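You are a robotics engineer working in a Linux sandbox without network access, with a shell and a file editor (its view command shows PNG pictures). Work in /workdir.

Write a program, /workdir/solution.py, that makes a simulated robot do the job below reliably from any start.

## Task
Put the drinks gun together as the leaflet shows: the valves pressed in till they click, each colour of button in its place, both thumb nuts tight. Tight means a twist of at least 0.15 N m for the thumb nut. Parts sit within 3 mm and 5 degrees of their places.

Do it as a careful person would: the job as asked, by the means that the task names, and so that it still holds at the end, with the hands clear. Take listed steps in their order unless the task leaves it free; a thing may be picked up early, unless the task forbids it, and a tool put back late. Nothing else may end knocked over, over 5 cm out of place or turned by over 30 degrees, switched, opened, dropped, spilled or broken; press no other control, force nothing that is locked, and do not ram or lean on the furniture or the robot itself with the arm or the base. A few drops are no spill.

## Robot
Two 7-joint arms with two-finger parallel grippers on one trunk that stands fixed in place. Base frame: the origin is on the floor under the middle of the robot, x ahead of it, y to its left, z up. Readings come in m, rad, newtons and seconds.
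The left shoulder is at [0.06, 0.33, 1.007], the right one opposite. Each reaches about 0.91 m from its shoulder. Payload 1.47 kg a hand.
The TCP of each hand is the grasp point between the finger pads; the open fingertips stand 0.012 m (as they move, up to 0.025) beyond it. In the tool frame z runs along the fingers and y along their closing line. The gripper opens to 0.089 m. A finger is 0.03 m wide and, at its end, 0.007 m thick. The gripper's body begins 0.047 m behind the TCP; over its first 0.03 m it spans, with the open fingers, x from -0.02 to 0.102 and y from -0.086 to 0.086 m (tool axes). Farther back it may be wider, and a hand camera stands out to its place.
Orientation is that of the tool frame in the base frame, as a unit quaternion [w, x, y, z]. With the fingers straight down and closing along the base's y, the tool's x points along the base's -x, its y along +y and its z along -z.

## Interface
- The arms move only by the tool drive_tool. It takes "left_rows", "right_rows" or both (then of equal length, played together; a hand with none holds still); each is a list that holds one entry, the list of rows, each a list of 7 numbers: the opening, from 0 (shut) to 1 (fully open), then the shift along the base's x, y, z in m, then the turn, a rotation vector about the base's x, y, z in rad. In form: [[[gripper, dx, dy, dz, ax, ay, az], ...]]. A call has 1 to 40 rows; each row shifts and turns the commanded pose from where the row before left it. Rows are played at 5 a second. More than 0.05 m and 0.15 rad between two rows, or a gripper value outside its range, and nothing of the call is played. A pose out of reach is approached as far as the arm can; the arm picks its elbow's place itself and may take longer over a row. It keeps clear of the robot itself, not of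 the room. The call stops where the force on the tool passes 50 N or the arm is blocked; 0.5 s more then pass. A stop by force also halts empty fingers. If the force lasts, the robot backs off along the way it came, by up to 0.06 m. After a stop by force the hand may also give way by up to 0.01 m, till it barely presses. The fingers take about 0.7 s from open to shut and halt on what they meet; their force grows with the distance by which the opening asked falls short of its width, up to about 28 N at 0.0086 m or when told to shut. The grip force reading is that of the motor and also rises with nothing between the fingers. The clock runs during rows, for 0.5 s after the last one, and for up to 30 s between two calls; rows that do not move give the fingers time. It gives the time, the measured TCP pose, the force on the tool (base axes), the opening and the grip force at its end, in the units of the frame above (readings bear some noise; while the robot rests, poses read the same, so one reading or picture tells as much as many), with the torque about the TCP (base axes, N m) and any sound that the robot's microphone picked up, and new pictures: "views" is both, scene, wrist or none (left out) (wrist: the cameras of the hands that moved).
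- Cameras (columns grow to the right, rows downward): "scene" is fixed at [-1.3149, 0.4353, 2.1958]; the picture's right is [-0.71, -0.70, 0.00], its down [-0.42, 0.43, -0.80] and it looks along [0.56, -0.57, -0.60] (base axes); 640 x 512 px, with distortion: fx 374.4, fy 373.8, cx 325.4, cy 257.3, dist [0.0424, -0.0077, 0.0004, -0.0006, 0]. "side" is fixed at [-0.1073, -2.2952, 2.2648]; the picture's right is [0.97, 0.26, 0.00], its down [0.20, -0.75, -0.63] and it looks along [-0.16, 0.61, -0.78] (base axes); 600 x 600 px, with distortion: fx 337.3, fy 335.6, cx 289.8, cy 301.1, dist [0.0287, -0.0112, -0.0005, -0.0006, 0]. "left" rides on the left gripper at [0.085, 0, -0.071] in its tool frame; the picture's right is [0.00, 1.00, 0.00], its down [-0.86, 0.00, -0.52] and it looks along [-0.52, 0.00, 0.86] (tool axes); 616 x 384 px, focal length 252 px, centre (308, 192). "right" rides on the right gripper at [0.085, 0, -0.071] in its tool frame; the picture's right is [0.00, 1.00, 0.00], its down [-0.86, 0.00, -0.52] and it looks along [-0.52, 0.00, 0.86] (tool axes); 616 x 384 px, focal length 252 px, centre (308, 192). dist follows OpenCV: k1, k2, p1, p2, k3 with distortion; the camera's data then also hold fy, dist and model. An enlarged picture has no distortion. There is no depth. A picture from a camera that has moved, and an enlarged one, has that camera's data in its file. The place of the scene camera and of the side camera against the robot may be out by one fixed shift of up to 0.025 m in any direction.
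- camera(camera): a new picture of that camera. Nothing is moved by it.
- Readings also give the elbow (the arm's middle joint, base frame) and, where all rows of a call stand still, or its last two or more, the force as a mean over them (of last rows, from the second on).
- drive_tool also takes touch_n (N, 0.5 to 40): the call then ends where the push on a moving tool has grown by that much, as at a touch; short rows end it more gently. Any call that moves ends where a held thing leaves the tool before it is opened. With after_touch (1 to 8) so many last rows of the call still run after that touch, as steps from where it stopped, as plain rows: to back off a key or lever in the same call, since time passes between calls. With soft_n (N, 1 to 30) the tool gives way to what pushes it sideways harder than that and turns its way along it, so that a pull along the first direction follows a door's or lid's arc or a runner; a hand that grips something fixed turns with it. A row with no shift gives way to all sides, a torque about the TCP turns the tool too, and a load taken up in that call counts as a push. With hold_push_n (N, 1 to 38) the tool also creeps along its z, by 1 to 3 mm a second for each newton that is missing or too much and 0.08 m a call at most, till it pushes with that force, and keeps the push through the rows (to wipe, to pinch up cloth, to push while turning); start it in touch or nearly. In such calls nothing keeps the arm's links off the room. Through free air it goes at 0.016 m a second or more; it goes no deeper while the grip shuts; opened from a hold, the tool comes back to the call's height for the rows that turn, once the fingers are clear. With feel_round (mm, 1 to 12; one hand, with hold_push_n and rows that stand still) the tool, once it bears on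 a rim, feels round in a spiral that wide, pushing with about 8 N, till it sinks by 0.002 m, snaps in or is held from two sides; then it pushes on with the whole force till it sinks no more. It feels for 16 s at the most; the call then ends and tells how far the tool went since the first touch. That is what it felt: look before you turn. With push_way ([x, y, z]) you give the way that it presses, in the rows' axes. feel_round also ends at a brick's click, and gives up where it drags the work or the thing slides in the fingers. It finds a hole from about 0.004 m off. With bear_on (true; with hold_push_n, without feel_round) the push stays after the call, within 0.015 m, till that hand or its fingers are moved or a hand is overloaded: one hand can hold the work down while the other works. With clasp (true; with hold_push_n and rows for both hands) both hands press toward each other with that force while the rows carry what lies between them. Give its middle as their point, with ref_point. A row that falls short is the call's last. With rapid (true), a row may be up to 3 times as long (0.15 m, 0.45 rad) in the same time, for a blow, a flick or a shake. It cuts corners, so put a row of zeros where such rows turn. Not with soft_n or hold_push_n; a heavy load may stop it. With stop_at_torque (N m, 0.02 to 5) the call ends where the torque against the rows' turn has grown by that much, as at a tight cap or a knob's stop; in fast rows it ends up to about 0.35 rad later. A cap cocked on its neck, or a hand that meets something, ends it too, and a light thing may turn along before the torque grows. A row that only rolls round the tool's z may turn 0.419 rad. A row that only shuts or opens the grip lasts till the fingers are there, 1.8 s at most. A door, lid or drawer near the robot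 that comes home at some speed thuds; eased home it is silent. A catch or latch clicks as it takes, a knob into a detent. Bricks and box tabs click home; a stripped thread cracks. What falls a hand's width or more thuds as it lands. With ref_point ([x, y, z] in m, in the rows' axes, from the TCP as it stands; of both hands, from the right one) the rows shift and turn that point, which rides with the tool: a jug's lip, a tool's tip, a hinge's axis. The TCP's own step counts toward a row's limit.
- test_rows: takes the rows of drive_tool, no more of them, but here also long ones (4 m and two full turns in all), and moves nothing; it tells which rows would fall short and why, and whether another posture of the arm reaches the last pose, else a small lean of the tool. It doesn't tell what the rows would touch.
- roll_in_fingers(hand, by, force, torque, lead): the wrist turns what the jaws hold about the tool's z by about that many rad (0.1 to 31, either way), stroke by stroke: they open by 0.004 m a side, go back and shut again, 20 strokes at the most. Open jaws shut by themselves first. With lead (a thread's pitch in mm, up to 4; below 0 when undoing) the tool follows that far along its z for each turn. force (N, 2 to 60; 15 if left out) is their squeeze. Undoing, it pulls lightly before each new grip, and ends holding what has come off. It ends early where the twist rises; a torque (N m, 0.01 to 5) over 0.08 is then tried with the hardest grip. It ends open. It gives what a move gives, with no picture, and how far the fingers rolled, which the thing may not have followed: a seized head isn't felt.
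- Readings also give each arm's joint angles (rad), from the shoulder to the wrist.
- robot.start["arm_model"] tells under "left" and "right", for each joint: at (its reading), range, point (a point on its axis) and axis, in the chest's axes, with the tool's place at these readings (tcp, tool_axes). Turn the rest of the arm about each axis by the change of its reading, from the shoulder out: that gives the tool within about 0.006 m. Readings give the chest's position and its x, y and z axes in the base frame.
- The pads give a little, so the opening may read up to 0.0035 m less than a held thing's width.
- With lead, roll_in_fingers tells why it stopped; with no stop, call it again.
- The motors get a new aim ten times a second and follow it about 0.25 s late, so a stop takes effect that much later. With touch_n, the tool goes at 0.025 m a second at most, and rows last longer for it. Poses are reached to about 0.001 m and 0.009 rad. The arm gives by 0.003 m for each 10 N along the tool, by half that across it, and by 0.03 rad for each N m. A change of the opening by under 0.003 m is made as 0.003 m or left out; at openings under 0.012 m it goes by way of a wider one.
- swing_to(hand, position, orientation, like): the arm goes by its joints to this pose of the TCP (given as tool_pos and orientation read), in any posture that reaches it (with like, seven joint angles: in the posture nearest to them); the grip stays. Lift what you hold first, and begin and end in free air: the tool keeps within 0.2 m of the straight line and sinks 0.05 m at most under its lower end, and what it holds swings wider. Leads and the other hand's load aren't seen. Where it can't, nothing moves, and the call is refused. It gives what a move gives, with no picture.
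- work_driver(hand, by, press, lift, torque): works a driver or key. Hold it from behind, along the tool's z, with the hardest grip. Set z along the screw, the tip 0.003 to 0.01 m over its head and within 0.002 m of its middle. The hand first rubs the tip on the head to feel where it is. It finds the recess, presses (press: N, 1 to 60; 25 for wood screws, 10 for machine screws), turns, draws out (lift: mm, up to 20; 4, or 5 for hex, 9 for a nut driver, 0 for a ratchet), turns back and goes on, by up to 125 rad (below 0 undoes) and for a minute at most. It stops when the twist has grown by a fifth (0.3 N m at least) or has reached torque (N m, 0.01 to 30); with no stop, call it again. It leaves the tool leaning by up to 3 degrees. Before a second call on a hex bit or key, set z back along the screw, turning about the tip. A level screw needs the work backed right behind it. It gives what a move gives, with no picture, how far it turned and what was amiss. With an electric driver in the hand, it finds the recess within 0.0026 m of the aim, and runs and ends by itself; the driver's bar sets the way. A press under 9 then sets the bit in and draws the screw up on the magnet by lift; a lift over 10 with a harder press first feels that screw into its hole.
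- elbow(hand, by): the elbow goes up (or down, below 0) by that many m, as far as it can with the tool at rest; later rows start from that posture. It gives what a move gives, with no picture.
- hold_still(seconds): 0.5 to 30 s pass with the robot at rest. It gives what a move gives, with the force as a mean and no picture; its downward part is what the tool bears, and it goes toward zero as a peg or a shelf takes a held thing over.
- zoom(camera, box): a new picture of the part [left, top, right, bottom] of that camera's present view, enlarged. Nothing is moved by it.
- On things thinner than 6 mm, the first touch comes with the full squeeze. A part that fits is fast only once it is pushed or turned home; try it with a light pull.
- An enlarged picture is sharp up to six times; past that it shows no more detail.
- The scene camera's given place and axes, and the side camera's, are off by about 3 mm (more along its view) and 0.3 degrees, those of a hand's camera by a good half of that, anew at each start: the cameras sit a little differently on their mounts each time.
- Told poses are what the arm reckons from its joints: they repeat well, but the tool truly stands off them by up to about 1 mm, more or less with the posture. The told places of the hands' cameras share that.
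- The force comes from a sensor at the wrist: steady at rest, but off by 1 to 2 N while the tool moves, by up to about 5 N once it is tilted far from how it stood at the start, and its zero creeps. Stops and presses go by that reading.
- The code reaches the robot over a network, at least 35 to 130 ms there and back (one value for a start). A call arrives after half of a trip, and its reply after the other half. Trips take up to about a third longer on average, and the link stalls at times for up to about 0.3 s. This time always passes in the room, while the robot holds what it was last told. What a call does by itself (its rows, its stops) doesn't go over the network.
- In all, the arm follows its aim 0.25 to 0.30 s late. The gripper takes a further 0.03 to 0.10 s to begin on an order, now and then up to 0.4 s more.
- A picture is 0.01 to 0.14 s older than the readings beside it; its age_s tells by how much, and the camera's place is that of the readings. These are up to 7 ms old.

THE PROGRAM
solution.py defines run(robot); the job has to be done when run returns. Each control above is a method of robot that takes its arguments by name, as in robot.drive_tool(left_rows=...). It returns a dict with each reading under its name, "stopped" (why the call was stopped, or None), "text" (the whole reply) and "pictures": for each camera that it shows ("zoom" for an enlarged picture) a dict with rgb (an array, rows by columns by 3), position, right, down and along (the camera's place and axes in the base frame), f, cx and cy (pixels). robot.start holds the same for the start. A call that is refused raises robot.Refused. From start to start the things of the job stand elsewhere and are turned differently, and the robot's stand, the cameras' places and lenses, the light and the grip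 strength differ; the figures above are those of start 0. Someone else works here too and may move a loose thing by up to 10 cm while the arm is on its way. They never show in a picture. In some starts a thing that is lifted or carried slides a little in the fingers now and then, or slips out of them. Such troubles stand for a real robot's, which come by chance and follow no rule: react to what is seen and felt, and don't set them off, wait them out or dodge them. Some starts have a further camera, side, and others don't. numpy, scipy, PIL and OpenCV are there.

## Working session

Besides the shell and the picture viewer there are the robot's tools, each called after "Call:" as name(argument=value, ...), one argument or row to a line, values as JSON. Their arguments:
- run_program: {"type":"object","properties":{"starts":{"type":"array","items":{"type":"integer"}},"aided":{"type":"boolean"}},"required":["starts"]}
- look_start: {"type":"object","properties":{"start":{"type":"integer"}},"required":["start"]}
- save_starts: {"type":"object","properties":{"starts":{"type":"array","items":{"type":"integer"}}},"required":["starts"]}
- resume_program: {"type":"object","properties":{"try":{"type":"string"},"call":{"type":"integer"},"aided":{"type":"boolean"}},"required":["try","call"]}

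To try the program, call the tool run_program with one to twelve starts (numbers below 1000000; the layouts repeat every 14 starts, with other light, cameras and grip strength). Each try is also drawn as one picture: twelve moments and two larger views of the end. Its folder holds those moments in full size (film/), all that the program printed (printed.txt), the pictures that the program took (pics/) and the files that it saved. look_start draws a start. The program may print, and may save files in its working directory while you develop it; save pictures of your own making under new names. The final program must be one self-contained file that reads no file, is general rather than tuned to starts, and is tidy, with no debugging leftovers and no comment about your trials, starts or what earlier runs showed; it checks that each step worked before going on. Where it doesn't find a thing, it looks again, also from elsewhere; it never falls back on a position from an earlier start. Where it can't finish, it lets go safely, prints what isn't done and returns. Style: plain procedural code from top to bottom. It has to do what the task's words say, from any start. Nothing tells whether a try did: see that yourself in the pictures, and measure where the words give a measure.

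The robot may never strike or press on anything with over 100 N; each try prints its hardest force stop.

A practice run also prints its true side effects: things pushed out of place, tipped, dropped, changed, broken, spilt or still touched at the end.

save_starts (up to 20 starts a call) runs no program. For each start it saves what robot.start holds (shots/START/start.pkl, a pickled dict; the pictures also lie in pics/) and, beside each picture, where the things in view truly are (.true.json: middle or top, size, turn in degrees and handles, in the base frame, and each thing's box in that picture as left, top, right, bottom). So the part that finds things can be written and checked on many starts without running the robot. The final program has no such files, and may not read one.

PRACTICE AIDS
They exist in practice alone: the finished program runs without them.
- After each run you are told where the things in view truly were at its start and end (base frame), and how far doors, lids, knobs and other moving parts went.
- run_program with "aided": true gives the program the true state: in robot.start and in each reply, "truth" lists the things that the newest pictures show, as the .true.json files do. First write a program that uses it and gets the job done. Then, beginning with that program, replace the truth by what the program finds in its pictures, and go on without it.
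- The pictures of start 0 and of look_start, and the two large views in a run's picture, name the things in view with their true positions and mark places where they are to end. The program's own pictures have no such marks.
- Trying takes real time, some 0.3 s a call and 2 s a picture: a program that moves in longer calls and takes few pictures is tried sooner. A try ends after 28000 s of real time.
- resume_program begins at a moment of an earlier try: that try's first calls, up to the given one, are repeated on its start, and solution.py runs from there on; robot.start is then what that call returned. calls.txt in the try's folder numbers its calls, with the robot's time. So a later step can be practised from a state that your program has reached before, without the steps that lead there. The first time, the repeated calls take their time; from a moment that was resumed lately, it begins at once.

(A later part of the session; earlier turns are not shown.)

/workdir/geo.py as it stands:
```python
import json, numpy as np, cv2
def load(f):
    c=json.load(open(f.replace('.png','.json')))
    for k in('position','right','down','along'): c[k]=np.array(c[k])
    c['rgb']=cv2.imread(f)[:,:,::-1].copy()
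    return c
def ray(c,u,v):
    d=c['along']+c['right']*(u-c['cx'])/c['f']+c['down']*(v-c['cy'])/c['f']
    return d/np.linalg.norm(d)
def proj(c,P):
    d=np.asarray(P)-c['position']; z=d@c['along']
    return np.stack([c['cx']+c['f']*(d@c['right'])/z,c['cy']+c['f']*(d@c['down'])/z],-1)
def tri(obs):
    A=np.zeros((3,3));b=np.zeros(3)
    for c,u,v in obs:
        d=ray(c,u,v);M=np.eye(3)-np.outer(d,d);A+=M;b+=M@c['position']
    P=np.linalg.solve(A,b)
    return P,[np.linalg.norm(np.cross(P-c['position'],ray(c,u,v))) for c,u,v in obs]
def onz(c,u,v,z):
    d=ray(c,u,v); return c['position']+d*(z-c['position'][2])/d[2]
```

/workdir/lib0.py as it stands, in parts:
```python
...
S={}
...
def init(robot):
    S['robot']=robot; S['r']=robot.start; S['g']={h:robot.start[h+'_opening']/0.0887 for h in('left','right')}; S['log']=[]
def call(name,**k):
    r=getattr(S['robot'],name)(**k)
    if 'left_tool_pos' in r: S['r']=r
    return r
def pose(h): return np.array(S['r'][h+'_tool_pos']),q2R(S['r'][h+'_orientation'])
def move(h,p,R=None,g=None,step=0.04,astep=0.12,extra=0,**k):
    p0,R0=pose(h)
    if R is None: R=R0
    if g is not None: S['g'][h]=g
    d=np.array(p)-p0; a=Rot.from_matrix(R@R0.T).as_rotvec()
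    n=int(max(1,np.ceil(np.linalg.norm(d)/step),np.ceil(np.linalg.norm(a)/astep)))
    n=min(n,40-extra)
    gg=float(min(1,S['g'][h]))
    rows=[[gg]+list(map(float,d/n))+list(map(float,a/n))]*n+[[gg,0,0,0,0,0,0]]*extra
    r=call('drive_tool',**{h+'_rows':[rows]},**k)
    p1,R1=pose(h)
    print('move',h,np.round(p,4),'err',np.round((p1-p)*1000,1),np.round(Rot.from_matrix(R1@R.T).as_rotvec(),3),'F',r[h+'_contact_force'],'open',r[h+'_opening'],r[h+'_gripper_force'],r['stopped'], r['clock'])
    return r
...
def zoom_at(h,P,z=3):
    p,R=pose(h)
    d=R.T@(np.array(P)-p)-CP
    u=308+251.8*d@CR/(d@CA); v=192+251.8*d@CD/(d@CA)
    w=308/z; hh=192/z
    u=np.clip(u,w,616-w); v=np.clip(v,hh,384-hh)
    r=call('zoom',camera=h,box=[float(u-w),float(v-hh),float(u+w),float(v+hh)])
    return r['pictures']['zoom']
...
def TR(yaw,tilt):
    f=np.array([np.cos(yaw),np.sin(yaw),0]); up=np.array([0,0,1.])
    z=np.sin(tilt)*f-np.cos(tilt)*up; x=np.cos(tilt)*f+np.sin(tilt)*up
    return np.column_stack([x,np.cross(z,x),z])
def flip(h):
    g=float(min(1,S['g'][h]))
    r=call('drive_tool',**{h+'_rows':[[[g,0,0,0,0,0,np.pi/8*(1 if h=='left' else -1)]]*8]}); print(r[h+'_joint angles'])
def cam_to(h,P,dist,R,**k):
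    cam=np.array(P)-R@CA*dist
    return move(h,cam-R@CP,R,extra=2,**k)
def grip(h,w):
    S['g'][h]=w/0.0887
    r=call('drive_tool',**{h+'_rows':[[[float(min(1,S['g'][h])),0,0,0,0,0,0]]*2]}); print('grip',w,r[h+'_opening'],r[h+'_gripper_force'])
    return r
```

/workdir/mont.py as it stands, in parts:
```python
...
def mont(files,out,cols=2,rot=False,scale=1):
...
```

View /workdir/pics/m.png

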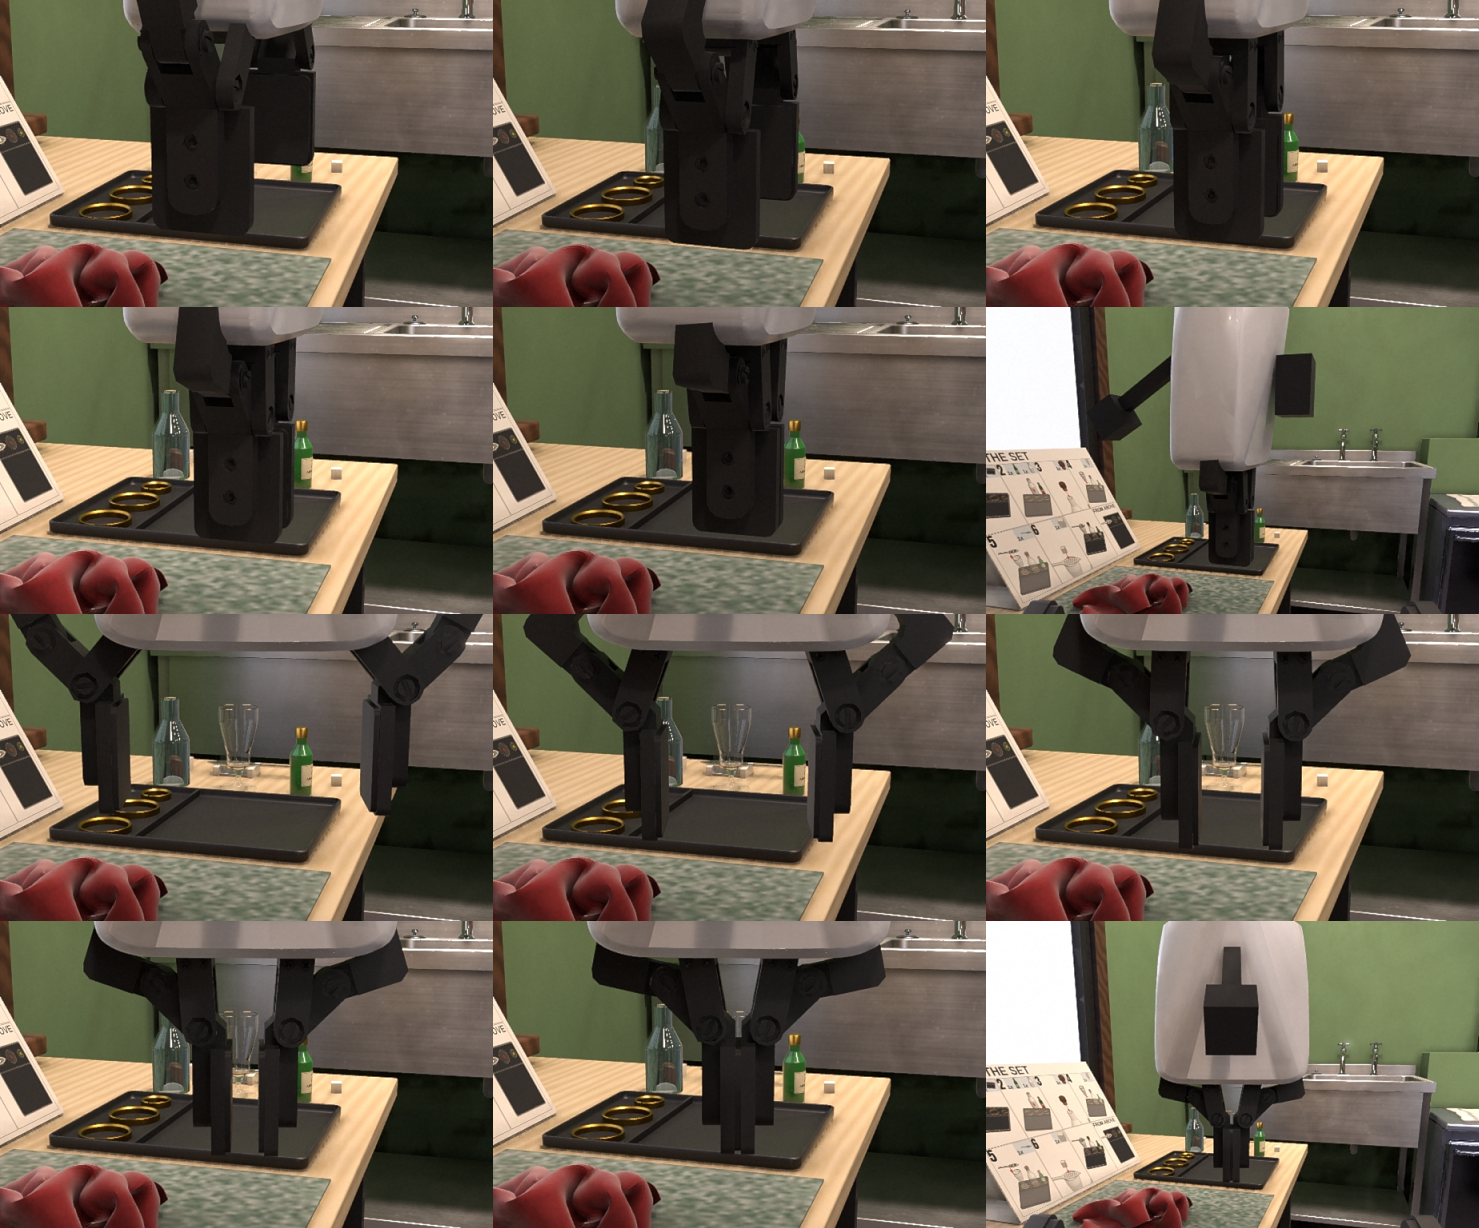

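```bash
cd /workdir; cat >> geo.py <<'EOF'
def side(c,P,half=0.02,res=0.00005,z0=None):
    # resample on vertical plane through P facing the camera
    d=np.array(P)-c['position']; d[2]=0; d/=np.linalg.norm(d); r=np.array([d[1],-d[0],0])
    n=int(half/res); a=np.arange(-n,n)*res
    X=np.array(P)+a[None,:,None]*r-a[:,None,None]*np.array([0,0,1.])
    uv=proj(c,X).astype(np.float32)
    im=cv2.remap(c['rgb'],uv[...,0]-.5,uv[...,1]-.5,cv2.INTER_CUBIC)
    return ticks(im,res)
def ticks(im,res,gain=True):
    im=np.clip(im*(200/max(1,np.percentile(im,99))),0,255).astype(np.uint8)[:,:,::-1].copy()
    n=im.shape[0]//2; m=im.shape[1]//2
    for k in range(-100,101):
        o=int(round(k*0.001/res))
        L=14 if k%5==0 else 5
        cv2.line(im,(m+o,n-L),(m+o,n),(0,255,0),1); cv2.line(im,(m-L,n+o),(m,n+o),(0,255,0),1)
    return im
def top(c,P,half=0.02,res=0.00005,yaw=0,hy=None):
    n=int(half/res); a=np.arange(-n,n)*res
    m=int((hy or half)/res); b=np.arange(-m,m)*res
    f=np.array([np.cos(yaw),np.sin(yaw),0]); r=np.array([f[1],-f[0],0])
    X=np.array(P)+b[None,:,None]*r-a[:,None,None]*f
    uv=proj(c,X).astype(np.float32)
    return cv2.remap(c['rgb'],uv[...,0]-.5,uv[...,1]-.5,cv2.INTER_CUBIC)
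EOF
python3 -c "
from geo import *; from mont import mont
P='runs/003_start0/pics/'
a=load(P+'028_zoom.png');b=load(P+'027_zoom.png');c=load(P+'023_zoom.png');d=load(P+'021_zoom.png')
V=onz(a,615-320,383-102,0.765);print(V)
N=onz(b,615-561,383-73,0.752);print(N)
B=onz(c,615-302,383-163,0.747);print(B)
mont([side(a,[V[0],V[1],0.750],0.02,0.00008),side(b,[N[0],N[1],0.740],0.02,0.00008),side(c,[B[0],B[1],0.740],0.02,0.00008),
 ticks(top(load(P+'020_zoom.png'),[0.744,-0.095,0.752],0.07,0.00028,np.radians(-22)),0.00028),ticks(top(load('runs/004_start0/pics/041_zoom.png'),[0.754,0.015,0.802],0.07,0.00028),0.00028),ticks(top(c,B,0.02,0.00008),0.00008)],'pics/m.png',3)
"

```

```text
[0.54237296 0.10983427 0.765     ]
[0.67305512 0.09622257 0.752     ]
[ 0.6284368  -0.04966717  0.747     ]
```

View /workdir/pics/m.png

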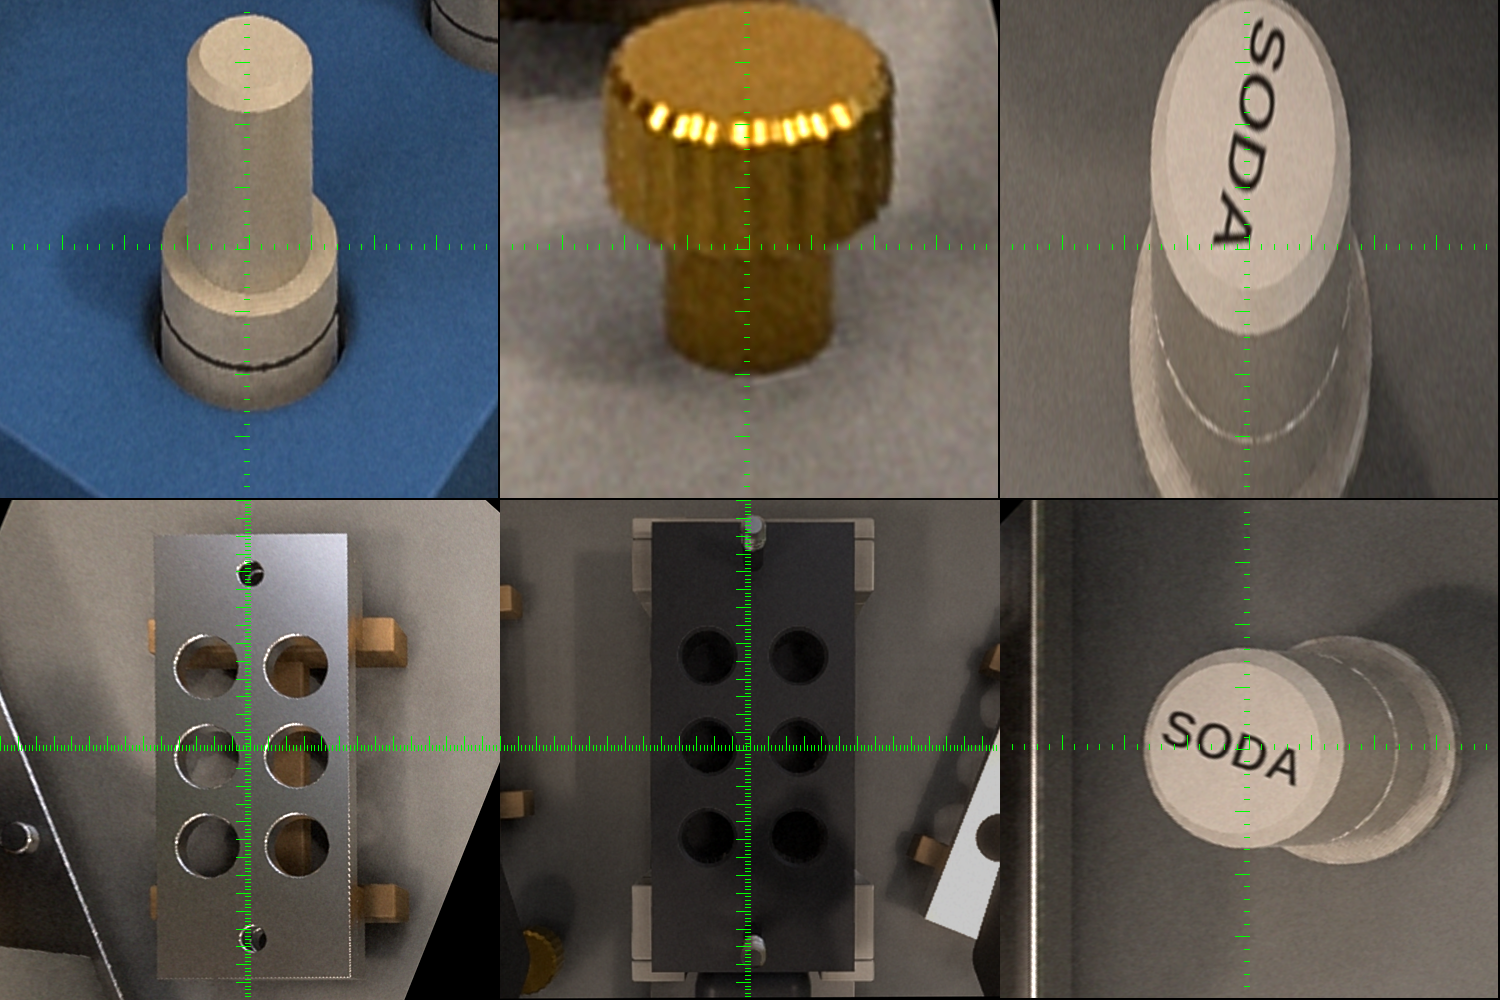

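```bash
cd /workdir; sed -i "s/^    print('move'/    if S.get('v'): print('move'/; s/; print(r\[h+'_joint angles'\])//; s/; print('grip',w,r\[h+'_opening'\],r\[h+'_gripper_force'\])//" lib0.py
cat lib0.py > solution.py; cat >> solution.py <<'EOF'
SH={'left':np.array([0.06,0.33,1.007]),'right':np.array([0.06,-0.33,1.007])}
def run(robot):
    init(robot)
    D={}
    def keep(n,p,h):
        p=dict(p); p['tcp'],p['R']=pose(h); p['open']=S['r'][h+'_opening']; D[n]=p
    tr={}
    for t in robot.start['truth']: tr.setdefault(t['name'],[]).append(t)
    V=np.mean([t['centre'] for t in tr['valve cartridge']],0)
    A=np.array(tr['retainer plate'][0]['centre']); B=np.array(tr['face plate'][0]['centre'])
    odd=V[1]>0.4
    yaw=0.82 if odd else 0
    G=np.array([0.55,0.53,0.802]) if odd else np.array([0.755,0.015,0.802])
    f=np.array([np.cos(yaw),np.sin(yaw),0]); l=np.array([-f[1],f[0],0])
    move('left',[0.38,0.40,1.05]); move('right',[0.38,-0.40,1.05])
    flip('left'); flip('right')
    for h in (['left'] if odd else ['left','right']):
        s=1 if h=='left' else -1
        C=G-0.1*f+0.05*s*l; C[2]=0.73
        cam_to(h,C,0.34,TR(yaw,0.6))
        keep(h+'_survey',call('camera',camera=h)['pictures'][h],h)
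        keep(h+'_fingers',call('zoom',camera=h,box=[154,190,462,382])['pictures']['zoom'],h)
        if h=='left':
            cam_to(h,G+0.2*f-0.08*l,0.36,TR(yaw,1.2))
            keep(h+'_leaflet',zoom_at(h,G+0.2*f-0.08*l,2.5),h)
        cam_to(h,G,0.19,TR(yaw,0.65))
        keep(h+'_gun',zoom_at(h,G,2.0),h)
        keep(h+'_gunwide',call('camera',camera=h)['pictures'][h],h)
        move(h,pose(h)[0]+[0,0,0.08])
        move(h,[0.38,0.4*s,1.05],TR(0,0.4))
    D['truth']=robot.start['truth']
    pickle.dump(D,open('data.pkl','wb'))
EOF
```

```text
(no output)
```

Call:
run_program(
  starts=[1,2,3,4,5,6,7,8,9,10,11,13],
  aided=true,
)

```text
start 1: the program ran to its end; ended at 32 s after 22 calls; force stops 0; side effects: none; picture: runs/007_start1/film.png
truly, at the start (base frame, m): red button middle [0.705, -0.169, 0.738], turned -97.0 degrees; yellow button middle [0.527, -0.107, 0.738], turned -92.0 degrees; green button middle [0.517, -0.002, 0.738], turned -107.0 degrees; orange button middle [0.578, -0.195, 0.738], turned -115.0 degrees; white button middle [0.619, -0.088, 0.738], turned -60.0 degrees; blue button middle [0.564, -0.144, 0.738], turned -98.0 degrees; retainer plate middle [0.688, 0.116, 0.744], turned -80.0 degrees; face plate middle [0.734, -0.084, 0.747], turned -90.0 degrees; valve cartridge middle [0.542, 0.187, 0.749], turned -97.0 degrees; valve cartridge middle [0.537, 0.145, 0.749], turned -97.0 degrees; valve cartridge middle [0.532, 0.104, 0.749], turned -97.0 degrees; valve cartridge middle [0.583, 0.182, 0.749], turned -97.0 degrees; valve cartridge middle [0.579, 0.141, 0.749], turned -97.0 degrees; valve cartridge middle [0.574, 0.099, 0.749], turned -97.0 degrees; thumb nut middle [0.791, 0.103, 0.741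], turned -96.0 degrees; thumb nut middle [0.78, -0.159, 0.741], turned -109.0 degrees
truly, at the end (base frame, m): red button middle [0.705, -0.169, 0.738], turned -97.0 degrees; yellow button middle [0.527, -0.107, 0.738], turned -92.0 degrees; green button middle [0.517, -0.002, 0.738], turned -107.0 degrees; orange button middle [0.578, -0.195, 0.738], turned -115.0 degrees; white button middle [0.619, -0.088, 0.738], turned -60.0 degrees; blue button middle [0.564, -0.144, 0.738], turned -98.0 degrees; retainer plate middle [0.688, 0.116, 0.744], turned -80.0 degrees; face plate middle [0.734, -0.084, 0.747], turned -90.0 degrees; valve cartridge middle [0.542, 0.187, 0.749], turned -97.0 degrees; valve cartridge middle [0.537, 0.145, 0.749], turned -97.0 degrees; valve cartridge middle [0.532, 0.104, 0.749], turned -97.0 degrees; valve cartridge middle [0.583, 0.182, 0.749], turned -97.0 degrees; valve cartridge middle [0.579, 0.141, 0.749], turned -97.0 degrees; valve cartridge middle [0.574, 0.099, 0.749], turned -97.0 degrees; thumb nut middle [0.791, 0.103, 0.741], turned -96.0 degrees; thumb nut middle [0.78, -0.159, 0.741], turned -109.0 degrees

start 2: the program ran to its end; ended at 34 s after 22 calls; force stops 0; side effects: none; picture: runs/007_start2/film.png
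truly, at the start (base frame, m): red button middle [0.649, -0.148, 0.738], turned -98.0 degrees; yellow button middle [0.566, -0.196, 0.738], turned -73.0 degrees; green button middle [0.606, -0.048, 0.738], turned -119.0 degrees; orange button middle [0.554, -0.078, 0.738], turned -68.0 degrees; white button middle [0.638, -0.108, 0.738], turned -73.0 degrees; blue button middle [0.697, -0.11, 0.738], turned -84.0 degrees; retainer plate middle [0.719, 0.118, 0.744], turned -88.0 degrees; face plate middle [0.792, -0.116, 0.747], turned -91.0 degrees; valve cartridge middle [0.528, 0.203, 0.749], turned -63.0 degrees; valve cartridge middle [0.547, 0.166, 0.749], turned -63.0 degrees; valve cartridge middle [0.566, 0.129, 0.749], turned -63.0 degrees; valve cartridge middle [0.565, 0.222, 0.749], turned -63.0 degrees; valve cartridge middle [0.584, 0.185, 0.749], turned -63.0 degrees; valve cartridge middle [0.603, 0.148, 0.749], turned -63.0 degrees; thumb nut middle [0.685, 0.235, 0.741], turned -69.0 degrees; thumb nut middle [0.811, -0.186, 0.741], turned -57.0 degrees
truly, at the end (base frame, m): red button middle [0.649, -0.148, 0.738], turned -98.0 degrees; yellow button middle [0.566, -0.196, 0.738], turned -73.0 degrees; green button middle [0.606, -0.048, 0.738], turned -119.0 degrees; orange button middle [0.554, -0.078, 0.738], turned -68.0 degrees; white button middle [0.638, -0.108, 0.738], turned -73.0 degrees; blue button middle [0.697, -0.11, 0.738], turned -84.0 degrees; retainer plate middle [0.719, 0.118, 0.744], turned -88.0 degrees; face plate middle [0.792, -0.116, 0.747], turned -91.0 degrees; thumb nut middle [0.685, 0.235, 0.741], turned -69.0 degrees; thumb nut middle [0.811, -0.186, 0.741], turned -57.0 degrees; shipping label middle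 [0.698, 0.355, 0.805], turned -90.0 degrees; valve rack middle [0.566, 0.176, 0.737], turned -63.0 degrees; red napkin middle [0.706, -0.475, 0.753], its own corners [[0.685, -0.423, 0.736], [0.626, -0.517, 0.748], [0.708, -0.598, 0.734], [0.789, -0.409, 0.734]], 31% lying open

start 3: the program ran to its end; ended at 30 s after 22 calls; force stops 0; side effects: none; picture: runs/007_start3/film.png
truly, at the start (base frame, m): red button middle [0.583, -0.043, 0.738], turned -66.0 degrees; yellow button middle [0.51, -0.148, 0.738], turned -100.0 degrees; green button middle [0.653, -0.144, 0.738], turned -87.0 degrees; orange button middle [0.55, -0.12, 0.738], turned -106.0 degrees; white button middle [0.673, -0.041, 0.738], turned -73.0 degrees; blue button middle [0.601, -0.137, 0.738], turned -106.0 degrees; retainer plate middle [0.783, 0.126, 0.744], turned -82.0 degrees; face plate middle [0.772, -0.093, 0.747], turned -98.0 degrees; valve cartridge middle [0.626, 0.238, 0.749], turned -88.0 degrees; valve cartridge middle [0.628, 0.196, 0.749], turned -88.0 degrees; valve cartridge middle [0.629, 0.154, 0.749], turned -88.0 degrees; valve cartridge middle [0.668, 0.239, 0.749], turned -88.0 degrees; valve cartridge middle [0.67, 0.198, 0.749], turned -88.0 degrees; valve cartridge middle [0.671, 0.156, 0.749], turned -88.0 degrees; thumb nut middle [0.77, 0.232, 0.741], turned -78.0 degrees; thumb nut middle [0.7, -0.177, 0.741], turned -79.0 degrees
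truly, at the end (base frame, m): red button middle [0.583, -0.043, 0.738], turned -66.0 degrees; yellow button middle [0.51, -0.148, 0.738], turned -100.0 degrees; green button middle [0.653, -0.144, 0.738], turned -87.0 degrees; orange button middle [0.55, -0.12, 0.738], turned -106.0 degrees; white button middle [0.673, -0.041, 0.738], turned -73.0 degrees; blue button middle [0.601, -0.137, 0.738], turned -106.0 degrees; retainer plate middle [0.783, 0.126, 0.744], turned -82.0 degrees; face plate middle [0.772, -0.093, 0.747], turned -98.0 degrees; valve cartridge middle [0.626, 0.238, 0.749], turned -88.0 degrees; valve cartridge middle [0.628, 0.196, 0.749], turned -88.0 degrees; valve cartridge middle [0.629, 0.154, 0.749], turned -88.0 degrees; valve cartridge middle [0.668, 0.239, 0.749], turned -88.0 degrees; valve cartridge middle [0.67, 0.198, 0.749], turned -88.0 degrees; valve cartridge middle [0.671, 0.156, 0.749], turned -88.0 degrees; thumb nut middle [0.77, 0.232, 0.741], turned -78.0 degrees; thumb nut middle [0.7, -0.177, 0.741], turned -79.0 degrees

start 4: the program ran to its end; ended at 30 s after 22 calls; force stops 0; side effects: none; picture: runs/007_start4/film.png
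truly, at the start (base frame, m): red button middle [0.675, -0.129, 0.738], turned -101.0 degrees; yellow button middle [0.591, -0.173, 0.738], turned -111.0 degrees; green button middle [0.683, -0.07, 0.738], turned -80.0 degrees; orange button middle [0.526, -0.086, 0.738], turned -100.0 degrees; white button middle [0.625, -0.057, 0.738], turned -117.0 degrees; blue button middle [0.655, -0.174, 0.738], turned -74.0 degrees; retainer plate middle [0.755, 0.132, 0.744], turned -87.0 degrees; face plate middle [0.782, -0.103, 0.747], turned -74.0 degrees; valve cartridge middle [0.592, 0.214, 0.749], turned -85.0 degrees; valve cartridge middle [0.595, 0.172, 0.749], turned -85.0 degrees; valve cartridge middle [0.598, 0.13, 0.749], turned -85.0 degrees; valve cartridge middle [0.633, 0.217, 0.749], turned -85.0 degrees; valve cartridge middle [0.637, 0.175, 0.749], turned -85.0 degrees; valve cartridge middle [0.64, 0.133, 0.749], turned -85.0 degrees; thumb nut middle [0.748, 0.214, 0.741], turned -94.0 degrees; thumb nut middle [0.77, -0.194, 0.741], turned -82.0 degrees
truly, at the end (base frame, m): red button middle [0.675, -0.129, 0.738], turned -101.0 degrees; yellow button middle [0.591, -0.173, 0.738], turned -111.0 degrees; green button middle [0.683, -0.07, 0.738], turned -80.0 degrees; orange button middle [0.526, -0.086, 0.738], turned -100.0 degrees; white button middle [0.625, -0.057, 0.738], turned -117.0 degrees; blue button middle [0.655, -0.174, 0.738], turned -74.0 degrees; retainer plate middle [0.755, 0.132, 0.744], turned -87.0 degrees; face plate middle [0.782, -0.103, 0.747], turned -74.0 degrees; valve cartridge middle [0.592, 0.214, 0.749], turned -85.0 degrees; valve cartridge middle [0.595, 0.172, 0.749], turned -85.0 degrees; valve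 cartridge middle [0.598, 0.13, 0.749], turned -85.0 degrees; valve cartridge middle [0.633, 0.217, 0.749], turned -85.0 degrees; valve cartridge middle [0.637, 0.175, 0.749], turned -85.0 degrees; valve cartridge middle [0.64, 0.133, 0.749], turned -85.0 degrees; thumb nut middle [0.748, 0.214, 0.741], turned -94.0 degrees; thumb nut middle [0.77, -0.194, 0.741], turned -82.0 degrees

start 5: the program ran to its end; ended at 34 s after 22 calls; force stops 0; side effects: none; picture: runs/007_start5/film.png
truly, at the start (base frame, m): red button middle [0.539, -0.062, 0.738], turned -67.0 degrees; yellow button middle [0.656, -0.143, 0.738], turned -73.0 degrees; green button middle [0.589, -0.084, 0.738], turned -102.0 degrees; orange button middle [0.524, -0.146, 0.738], turned -122.0 degrees; white button middle [0.651, -0.094, 0.738], turned -73.0 degrees; blue button middle [0.7, -0.04, 0.738], turned -95.0 degrees; retainer plate middle [0.718, 0.123, 0.744], turned -103.0 degrees; face plate middle [0.746, -0.113, 0.747], turned -90.0 degrees; valve cartridge middle [0.569, 0.199, 0.749], turned -102.0 degrees; valve cartridge middle [0.56, 0.158, 0.749], turned -102.0 degrees; valve cartridge middle [0.551, 0.116, 0.749], turned -102.0 degrees; valve cartridge middle [0.61, 0.19, 0.749], turned -102.0 degrees; valve cartridge middle [0.601, 0.149, 0.749], turned -102.0 degrees; valve cartridge middle [0.592, 0.108, 0.749], turned -102.0 degrees; thumb nut middle [0.749, 0.207, 0.741], turned -89.0 degrees; thumb nut middle [0.705, -0.186, 0.741], turned -100.0 degrees
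truly, at the end (base frame, m): red button middle [0.539, -0.062, 0.738], turned -67.0 degrees; yellow button middle [0.656, -0.143, 0.738], turned -73.0 degrees; green button middle [0.589, -0.084, 0.738], turned -102.0 degrees; orange button middle [0.524, -0.146, 0.738], turned -122.0 degrees; white button middle [0.651, -0.094, 0.738], turned -73.0 degrees; blue button middle [0.7, -0.04, 0.738], turned -95.0 degrees; retainer plate middle [0.718, 0.123, 0.744], turned -103.0 degrees; face plate middle [0.746, -0.113, 0.747], turned -90.0 degrees; valve cartridge middle [0.569, 0.199, 0.749], turned -102.0 degrees; valve cartridge middle [0.56, 0.158, 0.749], turned -102.0 degrees; valve cartridge middle [0.551, 0.116, 0.749], turned -102.0 degrees; valve cartridge middle [0.61, 0.19, 0.749], turned -102.0 degrees; valve cartridge middle [0.601, 0.149, 0.749], turned -102.0 degrees; valve cartridge middle [0.592, 0.108, 0.749], turned -102.0 degrees; thumb nut middle [0.749, 0.207, 0.741], turned -89.0 degrees; thumb nut middle [0.705, -0.186, 0.741], turned -100.0 degrees

start 6: the program ran to its end; ended at 32 s after 22 calls; force stops 0; side effects: none; picture: runs/007_start6/film.png
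truly, at the start (base frame, m): red button middle [0.54, -0.076, 0.738], turned -81.0 degrees; yellow button middle [0.562, -0.189, 0.738], turned -56.0 degrees; green button middle [0.586, -0.093, 0.738], turned -77.0 degrees; orange button middle [0.632, -0.189, 0.738], turned -69.0 degrees; white button middle [0.652, -0.096, 0.738], turned -73.0 degrees; blue button middle [0.578, -0.131, 0.738], turned -92.0 degrees; retainer plate middle [0.694, 0.118, 0.744], turned -75.0 degrees; face plate middle [0.759, -0.097, 0.747], turned -89.0 degrees; valve cartridge middle [0.522, 0.196, 0.749], turned -81.0 degrees; valve cartridge middle [0.528, 0.155, 0.749], turned -81.0 degrees; valve cartridge middle [0.535, 0.113, 0.749], turned -81.0 degrees; valve cartridge middle [0.563, 0.203, 0.749], turned -81.0 degrees; valve cartridge middle [0.57, 0.162, 0.749], turned -81.0 degrees; valve cartridge middle [0.577, 0.12, 0.749], turned -81.0 degrees; thumb nut middle [0.665, 0.206, 0.741], turned -120.0 degrees; thumb nut middle [0.756, -0.167, 0.741], turned -109.0 degrees
truly, at the end (base frame, m): red button middle [0.54, -0.076, 0.738], turned -81.0 degrees; yellow button middle [0.562, -0.189, 0.738], turned -56.0 degrees; green button middle [0.586, -0.093, 0.738], turned -77.0 degrees; orange button middle [0.632, -0.189, 0.738], turned -69.0 degrees; white button middle [0.652, -0.096, 0.738], turned -73.0 degrees; blue button middle [0.578, -0.131, 0.738], turned -92.0 degrees; retainer plate middle [0.694, 0.118, 0.744], turned -75.0 degrees; face plate middle [0.759, -0.097, 0.747], turned -89.0 degrees; thumb nut middle [0.665, 0.206, 0.741], turned -120.0 degrees; thumb nut middle [0.756, -0.167, 0.741], turned -109.0 degrees; shipping label middle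 [0.698, 0.355, 0.805], turned -90.0 degrees; valve rack middle [0.549, 0.158, 0.737], turned -81.0 degrees; red napkin middle [0.706, -0.475, 0.753], its own corners [[0.685, -0.423, 0.736], [0.626, -0.517, 0.748], [0.708, -0.598, 0.734], [0.789, -0.408, 0.734]], 31% lying open

start 7: the program ran to its end; ended at 30 s after 22 calls; force stops 0; side effects: none; picture: runs/007_start7/film.png
truly, at the start (base frame, m): red button middle [0.637, -0.132, 0.738], turned -81.0 degrees; yellow button middle [0.549, -0.162, 0.738], turned -79.0 degrees; green button middle [0.583, -0.056, 0.738], turned -95.0 degrees; orange button middle [0.754, -0.199, 0.738], turned -108.0 degrees; white button middle [0.633, -0.068, 0.738], turned -96.0 degrees; blue button middle [0.62, -0.191, 0.738], turned -101.0 degrees; retainer plate middle [0.777, 0.129, 0.744], turned -87.0 degrees; face plate middle [0.742, -0.1, 0.747], turned -101.0 degrees; valve cartridge middle [0.618, 0.251, 0.749], turned -90.0 degrees; valve cartridge middle [0.618, 0.209, 0.749], turned -90.0 degrees; valve cartridge middle [0.618, 0.167, 0.749], turned -90.0 degrees; valve cartridge middle [0.66, 0.251, 0.749], turned -90.0 degrees; valve cartridge middle [0.66, 0.209, 0.749], turned -90.0 degrees; valve cartridge middle [0.66, 0.167, 0.749], turned -90.0 degrees; thumb nut middle [0.66, 0.091, 0.741], turned -124.0 degrees; thumb nut middle [0.703, -0.185, 0.741], turned -124.0 degrees
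truly, at the end (base frame, m): red button middle [0.637, -0.132, 0.738], turned -81.0 degrees; yellow button middle [0.549, -0.162, 0.738], turned -79.0 degrees; green button middle [0.583, -0.056, 0.738], turned -95.0 degrees; orange button middle [0.754, -0.199, 0.738], turned -108.0 degrees; white button middle [0.633, -0.068, 0.738], turned -96.0 degrees; blue button middle [0.62, -0.191, 0.738], turned -101.0 degrees; retainer plate middle [0.777, 0.129, 0.744], turned -87.0 degrees; face plate middle [0.742, -0.1, 0.747], turned -101.0 degrees; valve cartridge middle [0.618, 0.251, 0.749], turned -90.0 degrees; valve cartridge middle [0.618, 0.209, 0.749], turned -90.0 degrees; valve cartridge middle [0.618, 0.167, 0.749], turned -90.0 degrees; valve cartridge middle [0.66, 0.251, 0.749], turned -90.0 degrees; valve cartridge middle [0.66, 0.209, 0.749], turned -90.0 degrees; valve cartridge middle [0.66, 0.167, 0.749], turned -90.0 degrees; thumb nut middle [0.66, 0.091, 0.741], turned -124.0 degrees; thumb nut middle [0.703, -0.185, 0.741], turned -124.0 degrees

start 8: the program ran to its end; ended at 32 s after 22 calls; force stops 0; side effects: none; picture: runs/007_start8/film.png
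truly, at the start (base frame, m): red button middle [0.689, -0.184, 0.738], turned -68.0 degrees; yellow button middle [0.543, -0.092, 0.738], turned -108.0 degrees; green button middle [0.668, -0.146, 0.738], turned -92.0 degrees; orange button middle [0.607, -0.175, 0.738], turned -98.0 degrees; white button middle [0.631, -0.053, 0.738], turned -95.0 degrees; blue button middle [0.641, -0.102, 0.738], turned -97.0 degrees; retainer plate middle [0.761, 0.114, 0.744], turned -78.0 degrees; face plate middle [0.778, -0.088, 0.747], turned -74.0 degrees; valve cartridge middle [0.577, 0.226, 0.749], turned -75.0 degrees; valve cartridge middle [0.588, 0.185, 0.749], turned -75.0 degrees; valve cartridge middle [0.599, 0.145, 0.749], turned -75.0 degrees; valve cartridge middle [0.618, 0.237, 0.749], turned -75.0 degrees; valve cartridge middle [0.629, 0.196, 0.749], turned -75.0 degrees; valve cartridge middle [0.64, 0.156, 0.749], turned -75.0 degrees; thumb nut middle [0.711, 0.193, 0.741], turned -101.0 degrees; thumb nut middle [0.729, -0.162, 0.741], turned -92.0 degrees
truly, at the end (base frame, m): red button middle [0.689, -0.184, 0.738], turned -68.0 degrees; yellow button middle [0.543, -0.092, 0.738], turned -108.0 degrees; green button middle [0.668, -0.146, 0.738], turned -92.0 degrees; orange button middle [0.607, -0.175, 0.738], turned -98.0 degrees; white button middle [0.631, -0.053, 0.738], turned -95.0 degrees; blue button middle [0.641, -0.102, 0.738], turned -97.0 degrees; retainer plate middle [0.761, 0.114, 0.744], turned -78.0 degrees; face plate middle [0.778, -0.088, 0.747], turned -74.0 degrees; valve cartridge middle [0.577, 0.226, 0.749], turned -75.0 degrees; valve cartridge middle [0.588, 0.185, 0.749], turned -75.0 degrees; valve cartridge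 middle [0.599, 0.145, 0.749], turned -75.0 degrees; valve cartridge middle [0.618, 0.237, 0.749], turned -75.0 degrees; valve cartridge middle [0.629, 0.196, 0.749], turned -75.0 degrees; valve cartridge middle [0.64, 0.156, 0.749], turned -75.0 degrees; thumb nut middle [0.711, 0.193, 0.741], turned -101.0 degrees; thumb nut middle [0.729, -0.162, 0.741], turned -92.0 degrees

start 9: the program ran to its end; ended at 31 s after 22 calls; force stops 0; side effects: none; picture: runs/007_start9/film.png
truly, at the start (base frame, m): red button middle [0.649, -0.137, 0.738], turned -91.0 degrees; yellow button middle [0.547, -0.164, 0.738], turned -112.0 degrees; green button middle [0.534, -0.077, 0.738], turned -86.0 degrees; orange button middle [0.615, -0.189, 0.738], turned -101.0 degrees; white button middle [0.623, -0.059, 0.738], turned -113.0 degrees; blue button middle [0.583, -0.085, 0.738], turned -94.0 degrees; retainer plate middle [0.766, 0.135, 0.744], turned -101.0 degrees; face plate middle [0.754, -0.097, 0.747], turned -85.0 degrees; valve cartridge middle [0.614, 0.207, 0.749], turned -115.0 degrees; valve cartridge middle [0.597, 0.169, 0.749], turned -115.0 degrees; valve cartridge middle [0.579, 0.131, 0.749], turned -115.0 degrees; valve cartridge middle [0.652, 0.19, 0.749], turned -115.0 degrees; valve cartridge middle [0.635, 0.152, 0.749], turned -115.0 degrees; valve cartridge middle [0.617, 0.114, 0.749], turned -115.0 degrees; thumb nut middle [0.758, 0.213, 0.741], turned -121.0 degrees; thumb nut middle [0.686, -0.188, 0.741], turned -81.0 degrees
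truly, at the end (base frame, m): red button middle [0.649, -0.137, 0.738], turned -91.0 degrees; yellow button middle [0.547, -0.164, 0.738], turned -112.0 degrees; green button middle [0.534, -0.077, 0.738], turned -86.0 degrees; orange button middle [0.615, -0.189, 0.738], turned -101.0 degrees; white button middle [0.623, -0.059, 0.738], turned -113.0 degrees; blue button middle [0.583, -0.085, 0.738], turned -94.0 degrees; retainer plate middle [0.766, 0.135, 0.744], turned -101.0 degrees; face plate middle [0.754, -0.097, 0.747], turned -85.0 degrees; valve cartridge middle [0.597, 0.169, 0.749], turned -115.0 degrees; valve cartridge middle [0.579, 0.131, 0.749], turned -115.0 degrees; valve cartridge middle [0.652, 0.19, 0.749], turned -115.0 degrees; valve cartridge middle [0.635, 0.152, 0.749], turned -115.0 degrees; valve cartridge middle [0.617, 0.114, 0.749], turned -115.0 degrees; thumb nut middle [0.758, 0.213, 0.741], turned -121.0 degrees; thumb nut middle [0.686, -0.188, 0.741], turned -81.0 degrees; shipping label middle [0.698, 0.355, 0.805], turned -90.0 degrees

start 10: the program ran to its end; ended at 30 s after 22 calls; force stops 0; side effects: none; picture: runs/007_start10/film.png
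truly, at the start (base frame, m): red button middle [0.636, -0.136, 0.738], turned -111.0 degrees; yellow button middle [0.51, -0.053, 0.738], turned -83.0 degrees; green button middle [0.602, -0.043, 0.738], turned -57.0 degrees; orange button middle [0.529, -0.159, 0.738], turned -63.0 degrees; white button middle [0.644, -0.076, 0.738], turned -103.0 degrees; blue button middle [0.677, -0.201, 0.738], turned -90.0 degrees; retainer plate middle [0.774, 0.114, 0.744], turned -92.0 degrees; face plate middle [0.759, -0.088, 0.747], turned -101.0 degrees; valve cartridge middle [0.614, 0.178, 0.749], turned -82.0 degrees; valve cartridge middle [0.62, 0.137, 0.749], turned -82.0 degrees; valve cartridge middle [0.626, 0.095, 0.749], turned -82.0 degrees; valve cartridge middle [0.656, 0.184, 0.749], turned -82.0 degrees; valve cartridge middle [0.662, 0.143, 0.749], turned -82.0 degrees; valve cartridge middle [0.668, 0.101, 0.749], turned -82.0 degrees; thumb nut middle [0.767, 0.243, 0.741], turned -88.0 degrees; thumb nut middle [0.723, -0.191, 0.741], turned -85.0 degrees
truly, at the end (base frame, m): red button middle [0.636, -0.136, 0.738], turned -111.0 degrees; yellow button middle [0.51, -0.053, 0.738], turned -83.0 degrees; green button middle [0.602, -0.043, 0.738], turned -57.0 degrees; orange button middle [0.529, -0.159, 0.738], turned -63.0 degrees; white button middle [0.644, -0.076, 0.738], turned -103.0 degrees; blue button middle [0.677, -0.201, 0.738], turned -90.0 degrees; retainer plate middle [0.774, 0.114, 0.744], turned -92.0 degrees; face plate middle [0.759, -0.088, 0.747], turned -101.0 degrees; valve cartridge middle [0.614, 0.178, 0.749], turned -82.0 degrees; valve cartridge middle [0.62, 0.137, 0.749], turned -82.0 degrees; valve cartridge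 middle [0.626, 0.095, 0.749], turned -82.0 degrees; valve cartridge middle [0.656, 0.184, 0.749], turned -82.0 degrees; valve cartridge middle [0.662, 0.143, 0.749], turned -82.0 degrees; valve cartridge middle [0.668, 0.101, 0.749], turned -82.0 degrees; thumb nut middle [0.767, 0.243, 0.741], turned -88.0 degrees; thumb nut middle [0.723, -0.191, 0.741], turned -85.0 degrees

start 11: the program ran to its end; ended at 33 s after 22 calls; force stops 0; side effects: none; picture: runs/007_start11/film.png
truly, at the start (base frame, m): red button middle [0.552, -0.097, 0.738], turned -79.0 degrees; yellow button middle [0.526, -0.17, 0.738], turned -94.0 degrees; green button middle [0.518, 0.027, 0.738], turned -111.0 degrees; orange button middle [0.631, -0.196, 0.738], turned -66.0 degrees; white button middle [0.628, -0.053, 0.738], turned -95.0 degrees; blue button middle [0.586, -0.146, 0.738], turned -118.0 degrees; retainer plate middle [0.782, 0.118, 0.744], turned -77.0 degrees; face plate middle [0.756, -0.102, 0.747], turned -74.0 degrees; valve cartridge middle [0.577, 0.22, 0.749], turned -115.0 degrees; valve cartridge middle [0.559, 0.182, 0.749], turned -115.0 degrees; valve cartridge middle [0.541, 0.144, 0.749], turned -115.0 degrees; valve cartridge middle [0.615, 0.202, 0.749], turned -115.0 degrees; valve cartridge middle [0.597, 0.164, 0.749], turned -115.0 degrees; valve cartridge middle [0.579, 0.126, 0.749], turned -115.0 degrees; thumb nut middle [0.677, 0.113, 0.741], turned -98.0 degrees; thumb nut middle [0.725, -0.193, 0.741], turned -99.0 degrees
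truly, at the end (base frame, m): red button middle [0.552, -0.097, 0.738], turned -79.0 degrees; yellow button middle [0.526, -0.17, 0.738], turned -94.0 degrees; green button middle [0.518, 0.027, 0.738], turned -111.0 degrees; orange button middle [0.631, -0.196, 0.738], turned -66.0 degrees; white button middle [0.628, -0.053, 0.738], turned -95.0 degrees; blue button middle [0.586, -0.146, 0.738], turned -118.0 degrees; retainer plate middle [0.782, 0.118, 0.744], turned -77.0 degrees; face plate middle [0.756, -0.102, 0.747], turned -74.0 degrees; valve cartridge middle [0.577, 0.22, 0.749], turned -115.0 degrees; valve cartridge middle [0.559, 0.182, 0.749], turned -115.0 degrees; valve cartridge middle [0.541, 0.144, 0.749], turned -115.0 degrees; valve cartridge middle [0.615, 0.202, 0.749], turned -115.0 degrees; valve cartridge middle [0.597, 0.164, 0.749], turned -115.0 degrees; valve cartridge middle [0.579, 0.126, 0.749], turned -115.0 degrees; thumb nut middle [0.677, 0.113, 0.741], turned -98.0 degrees; thumb nut middle [0.725, -0.193, 0.741], turned -99.0 degrees

start 13: the program ran to its end; ended at 14 s after 14 calls; force stops 0; side effects: none; picture: runs/007_start13/film.png
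truly, at the start (base frame, m): red button middle [0.419, 0.322, 0.738], turned -83.0 degrees; yellow button middle [0.556, 0.368, 0.738], turned -37.0 degrees; green button middle [0.349, 0.376, 0.738], turned -61.0 degrees; orange button middle [0.541, 0.264, 0.738], turned -75.0 degrees; white button middle [0.518, 0.426, 0.738], turned -28.0 degrees; blue button middle [0.482, 0.324, 0.738], turned -56.0 degrees; retainer plate middle [0.459, 0.623, 0.744], turned -40.0 degrees; face plate middle [0.618, 0.455, 0.747], turned -45.0 degrees; valve cartridge middle [0.266, 0.542, 0.749], turned -42.0 degrees; valve cartridge middle [0.297, 0.514, 0.749], turned -42.0 degrees; valve cartridge middle [0.329, 0.486, 0.749], turned -42.0 degrees; valve cartridge middle [0.294, 0.573, 0.749], turned -42.0 degrees; valve cartridge middle [0.325, 0.545, 0.749], turned -42.0 degrees; valve cartridge middle [0.357, 0.517, 0.749], turned -42.0 degrees; thumb nut middle [0.299, 0.67, 0.741], turned -24.0 degrees; thumb nut middle [0.666, 0.389, 0.741], turned -40.0 degrees
truly, at the end (base frame, m): red button middle [0.419, 0.322, 0.738], turned -83.0 degrees; yellow button middle [0.556, 0.368, 0.738], turned -37.0 degrees; green button middle [0.349, 0.376, 0.738], turned -61.0 degrees; white button middle [0.518, 0.426, 0.738], turned -28.0 degrees; blue button middle [0.482, 0.324, 0.738], turned -56.0 degrees; retainer plate middle [0.459, 0.623, 0.744], turned -40.0 degrees; face plate middle [0.618, 0.455, 0.747], turned -45.0 degrees; valve cartridge middle [0.266, 0.542, 0.749], turned -42.0 degrees; valve cartridge middle [0.297, 0.514, 0.749], turned -42.0 degrees; valve cartridge middle [0.329, 0.486, 0.749], turned -42.0 degrees; valve cartridge middle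 [0.294, 0.573, 0.749], turned -42.0 degrees; valve cartridge middle [0.325, 0.545, 0.749], turned -42.0 degrees; valve cartridge middle [0.357, 0.517, 0.749], turned -42.0 degrees; thumb nut middle [0.299, 0.67, 0.741], turned -24.0 degrees; thumb nut middle [0.666, 0.389, 0.741], turned -40.0 degrees; drinks gun middle [0.472, 0.493, 0.785], turned -45.0 degrees
```

```bash
cd /workdir; mkdir -p data; for s in 1 2 3 4 5 6 7 8 9 10 11 13; do cp runs/007_start$s/data.pkl data/s$s.pkl; done; python3 -c "
import pickle; from mont import mont
D=[pickle.load(open(f'data/s{s}.pkl','rb')) for s in (1,2,3,4,5,6,7,8,9,10,11,13)]
mont([d['left_leaflet']['rgb'][:,:,::-1] for d in D],'pics/m.png',4,False,0.6)
mont([d['left_gun']['rgb'][:,:,::-1] for d in D],'pics/m2.png',4,False,0.6)
mont([D[i][k]['rgb'][:,:,::-1] for i,k in ((0,'left_survey'),(1,'right_survey'),(11,'left_survey'),(9,'left_survey'),(0,'left_fingers'),(4,'right_fingers'))],'pics/m3.png',2)
"

```

```text
(no output)
```

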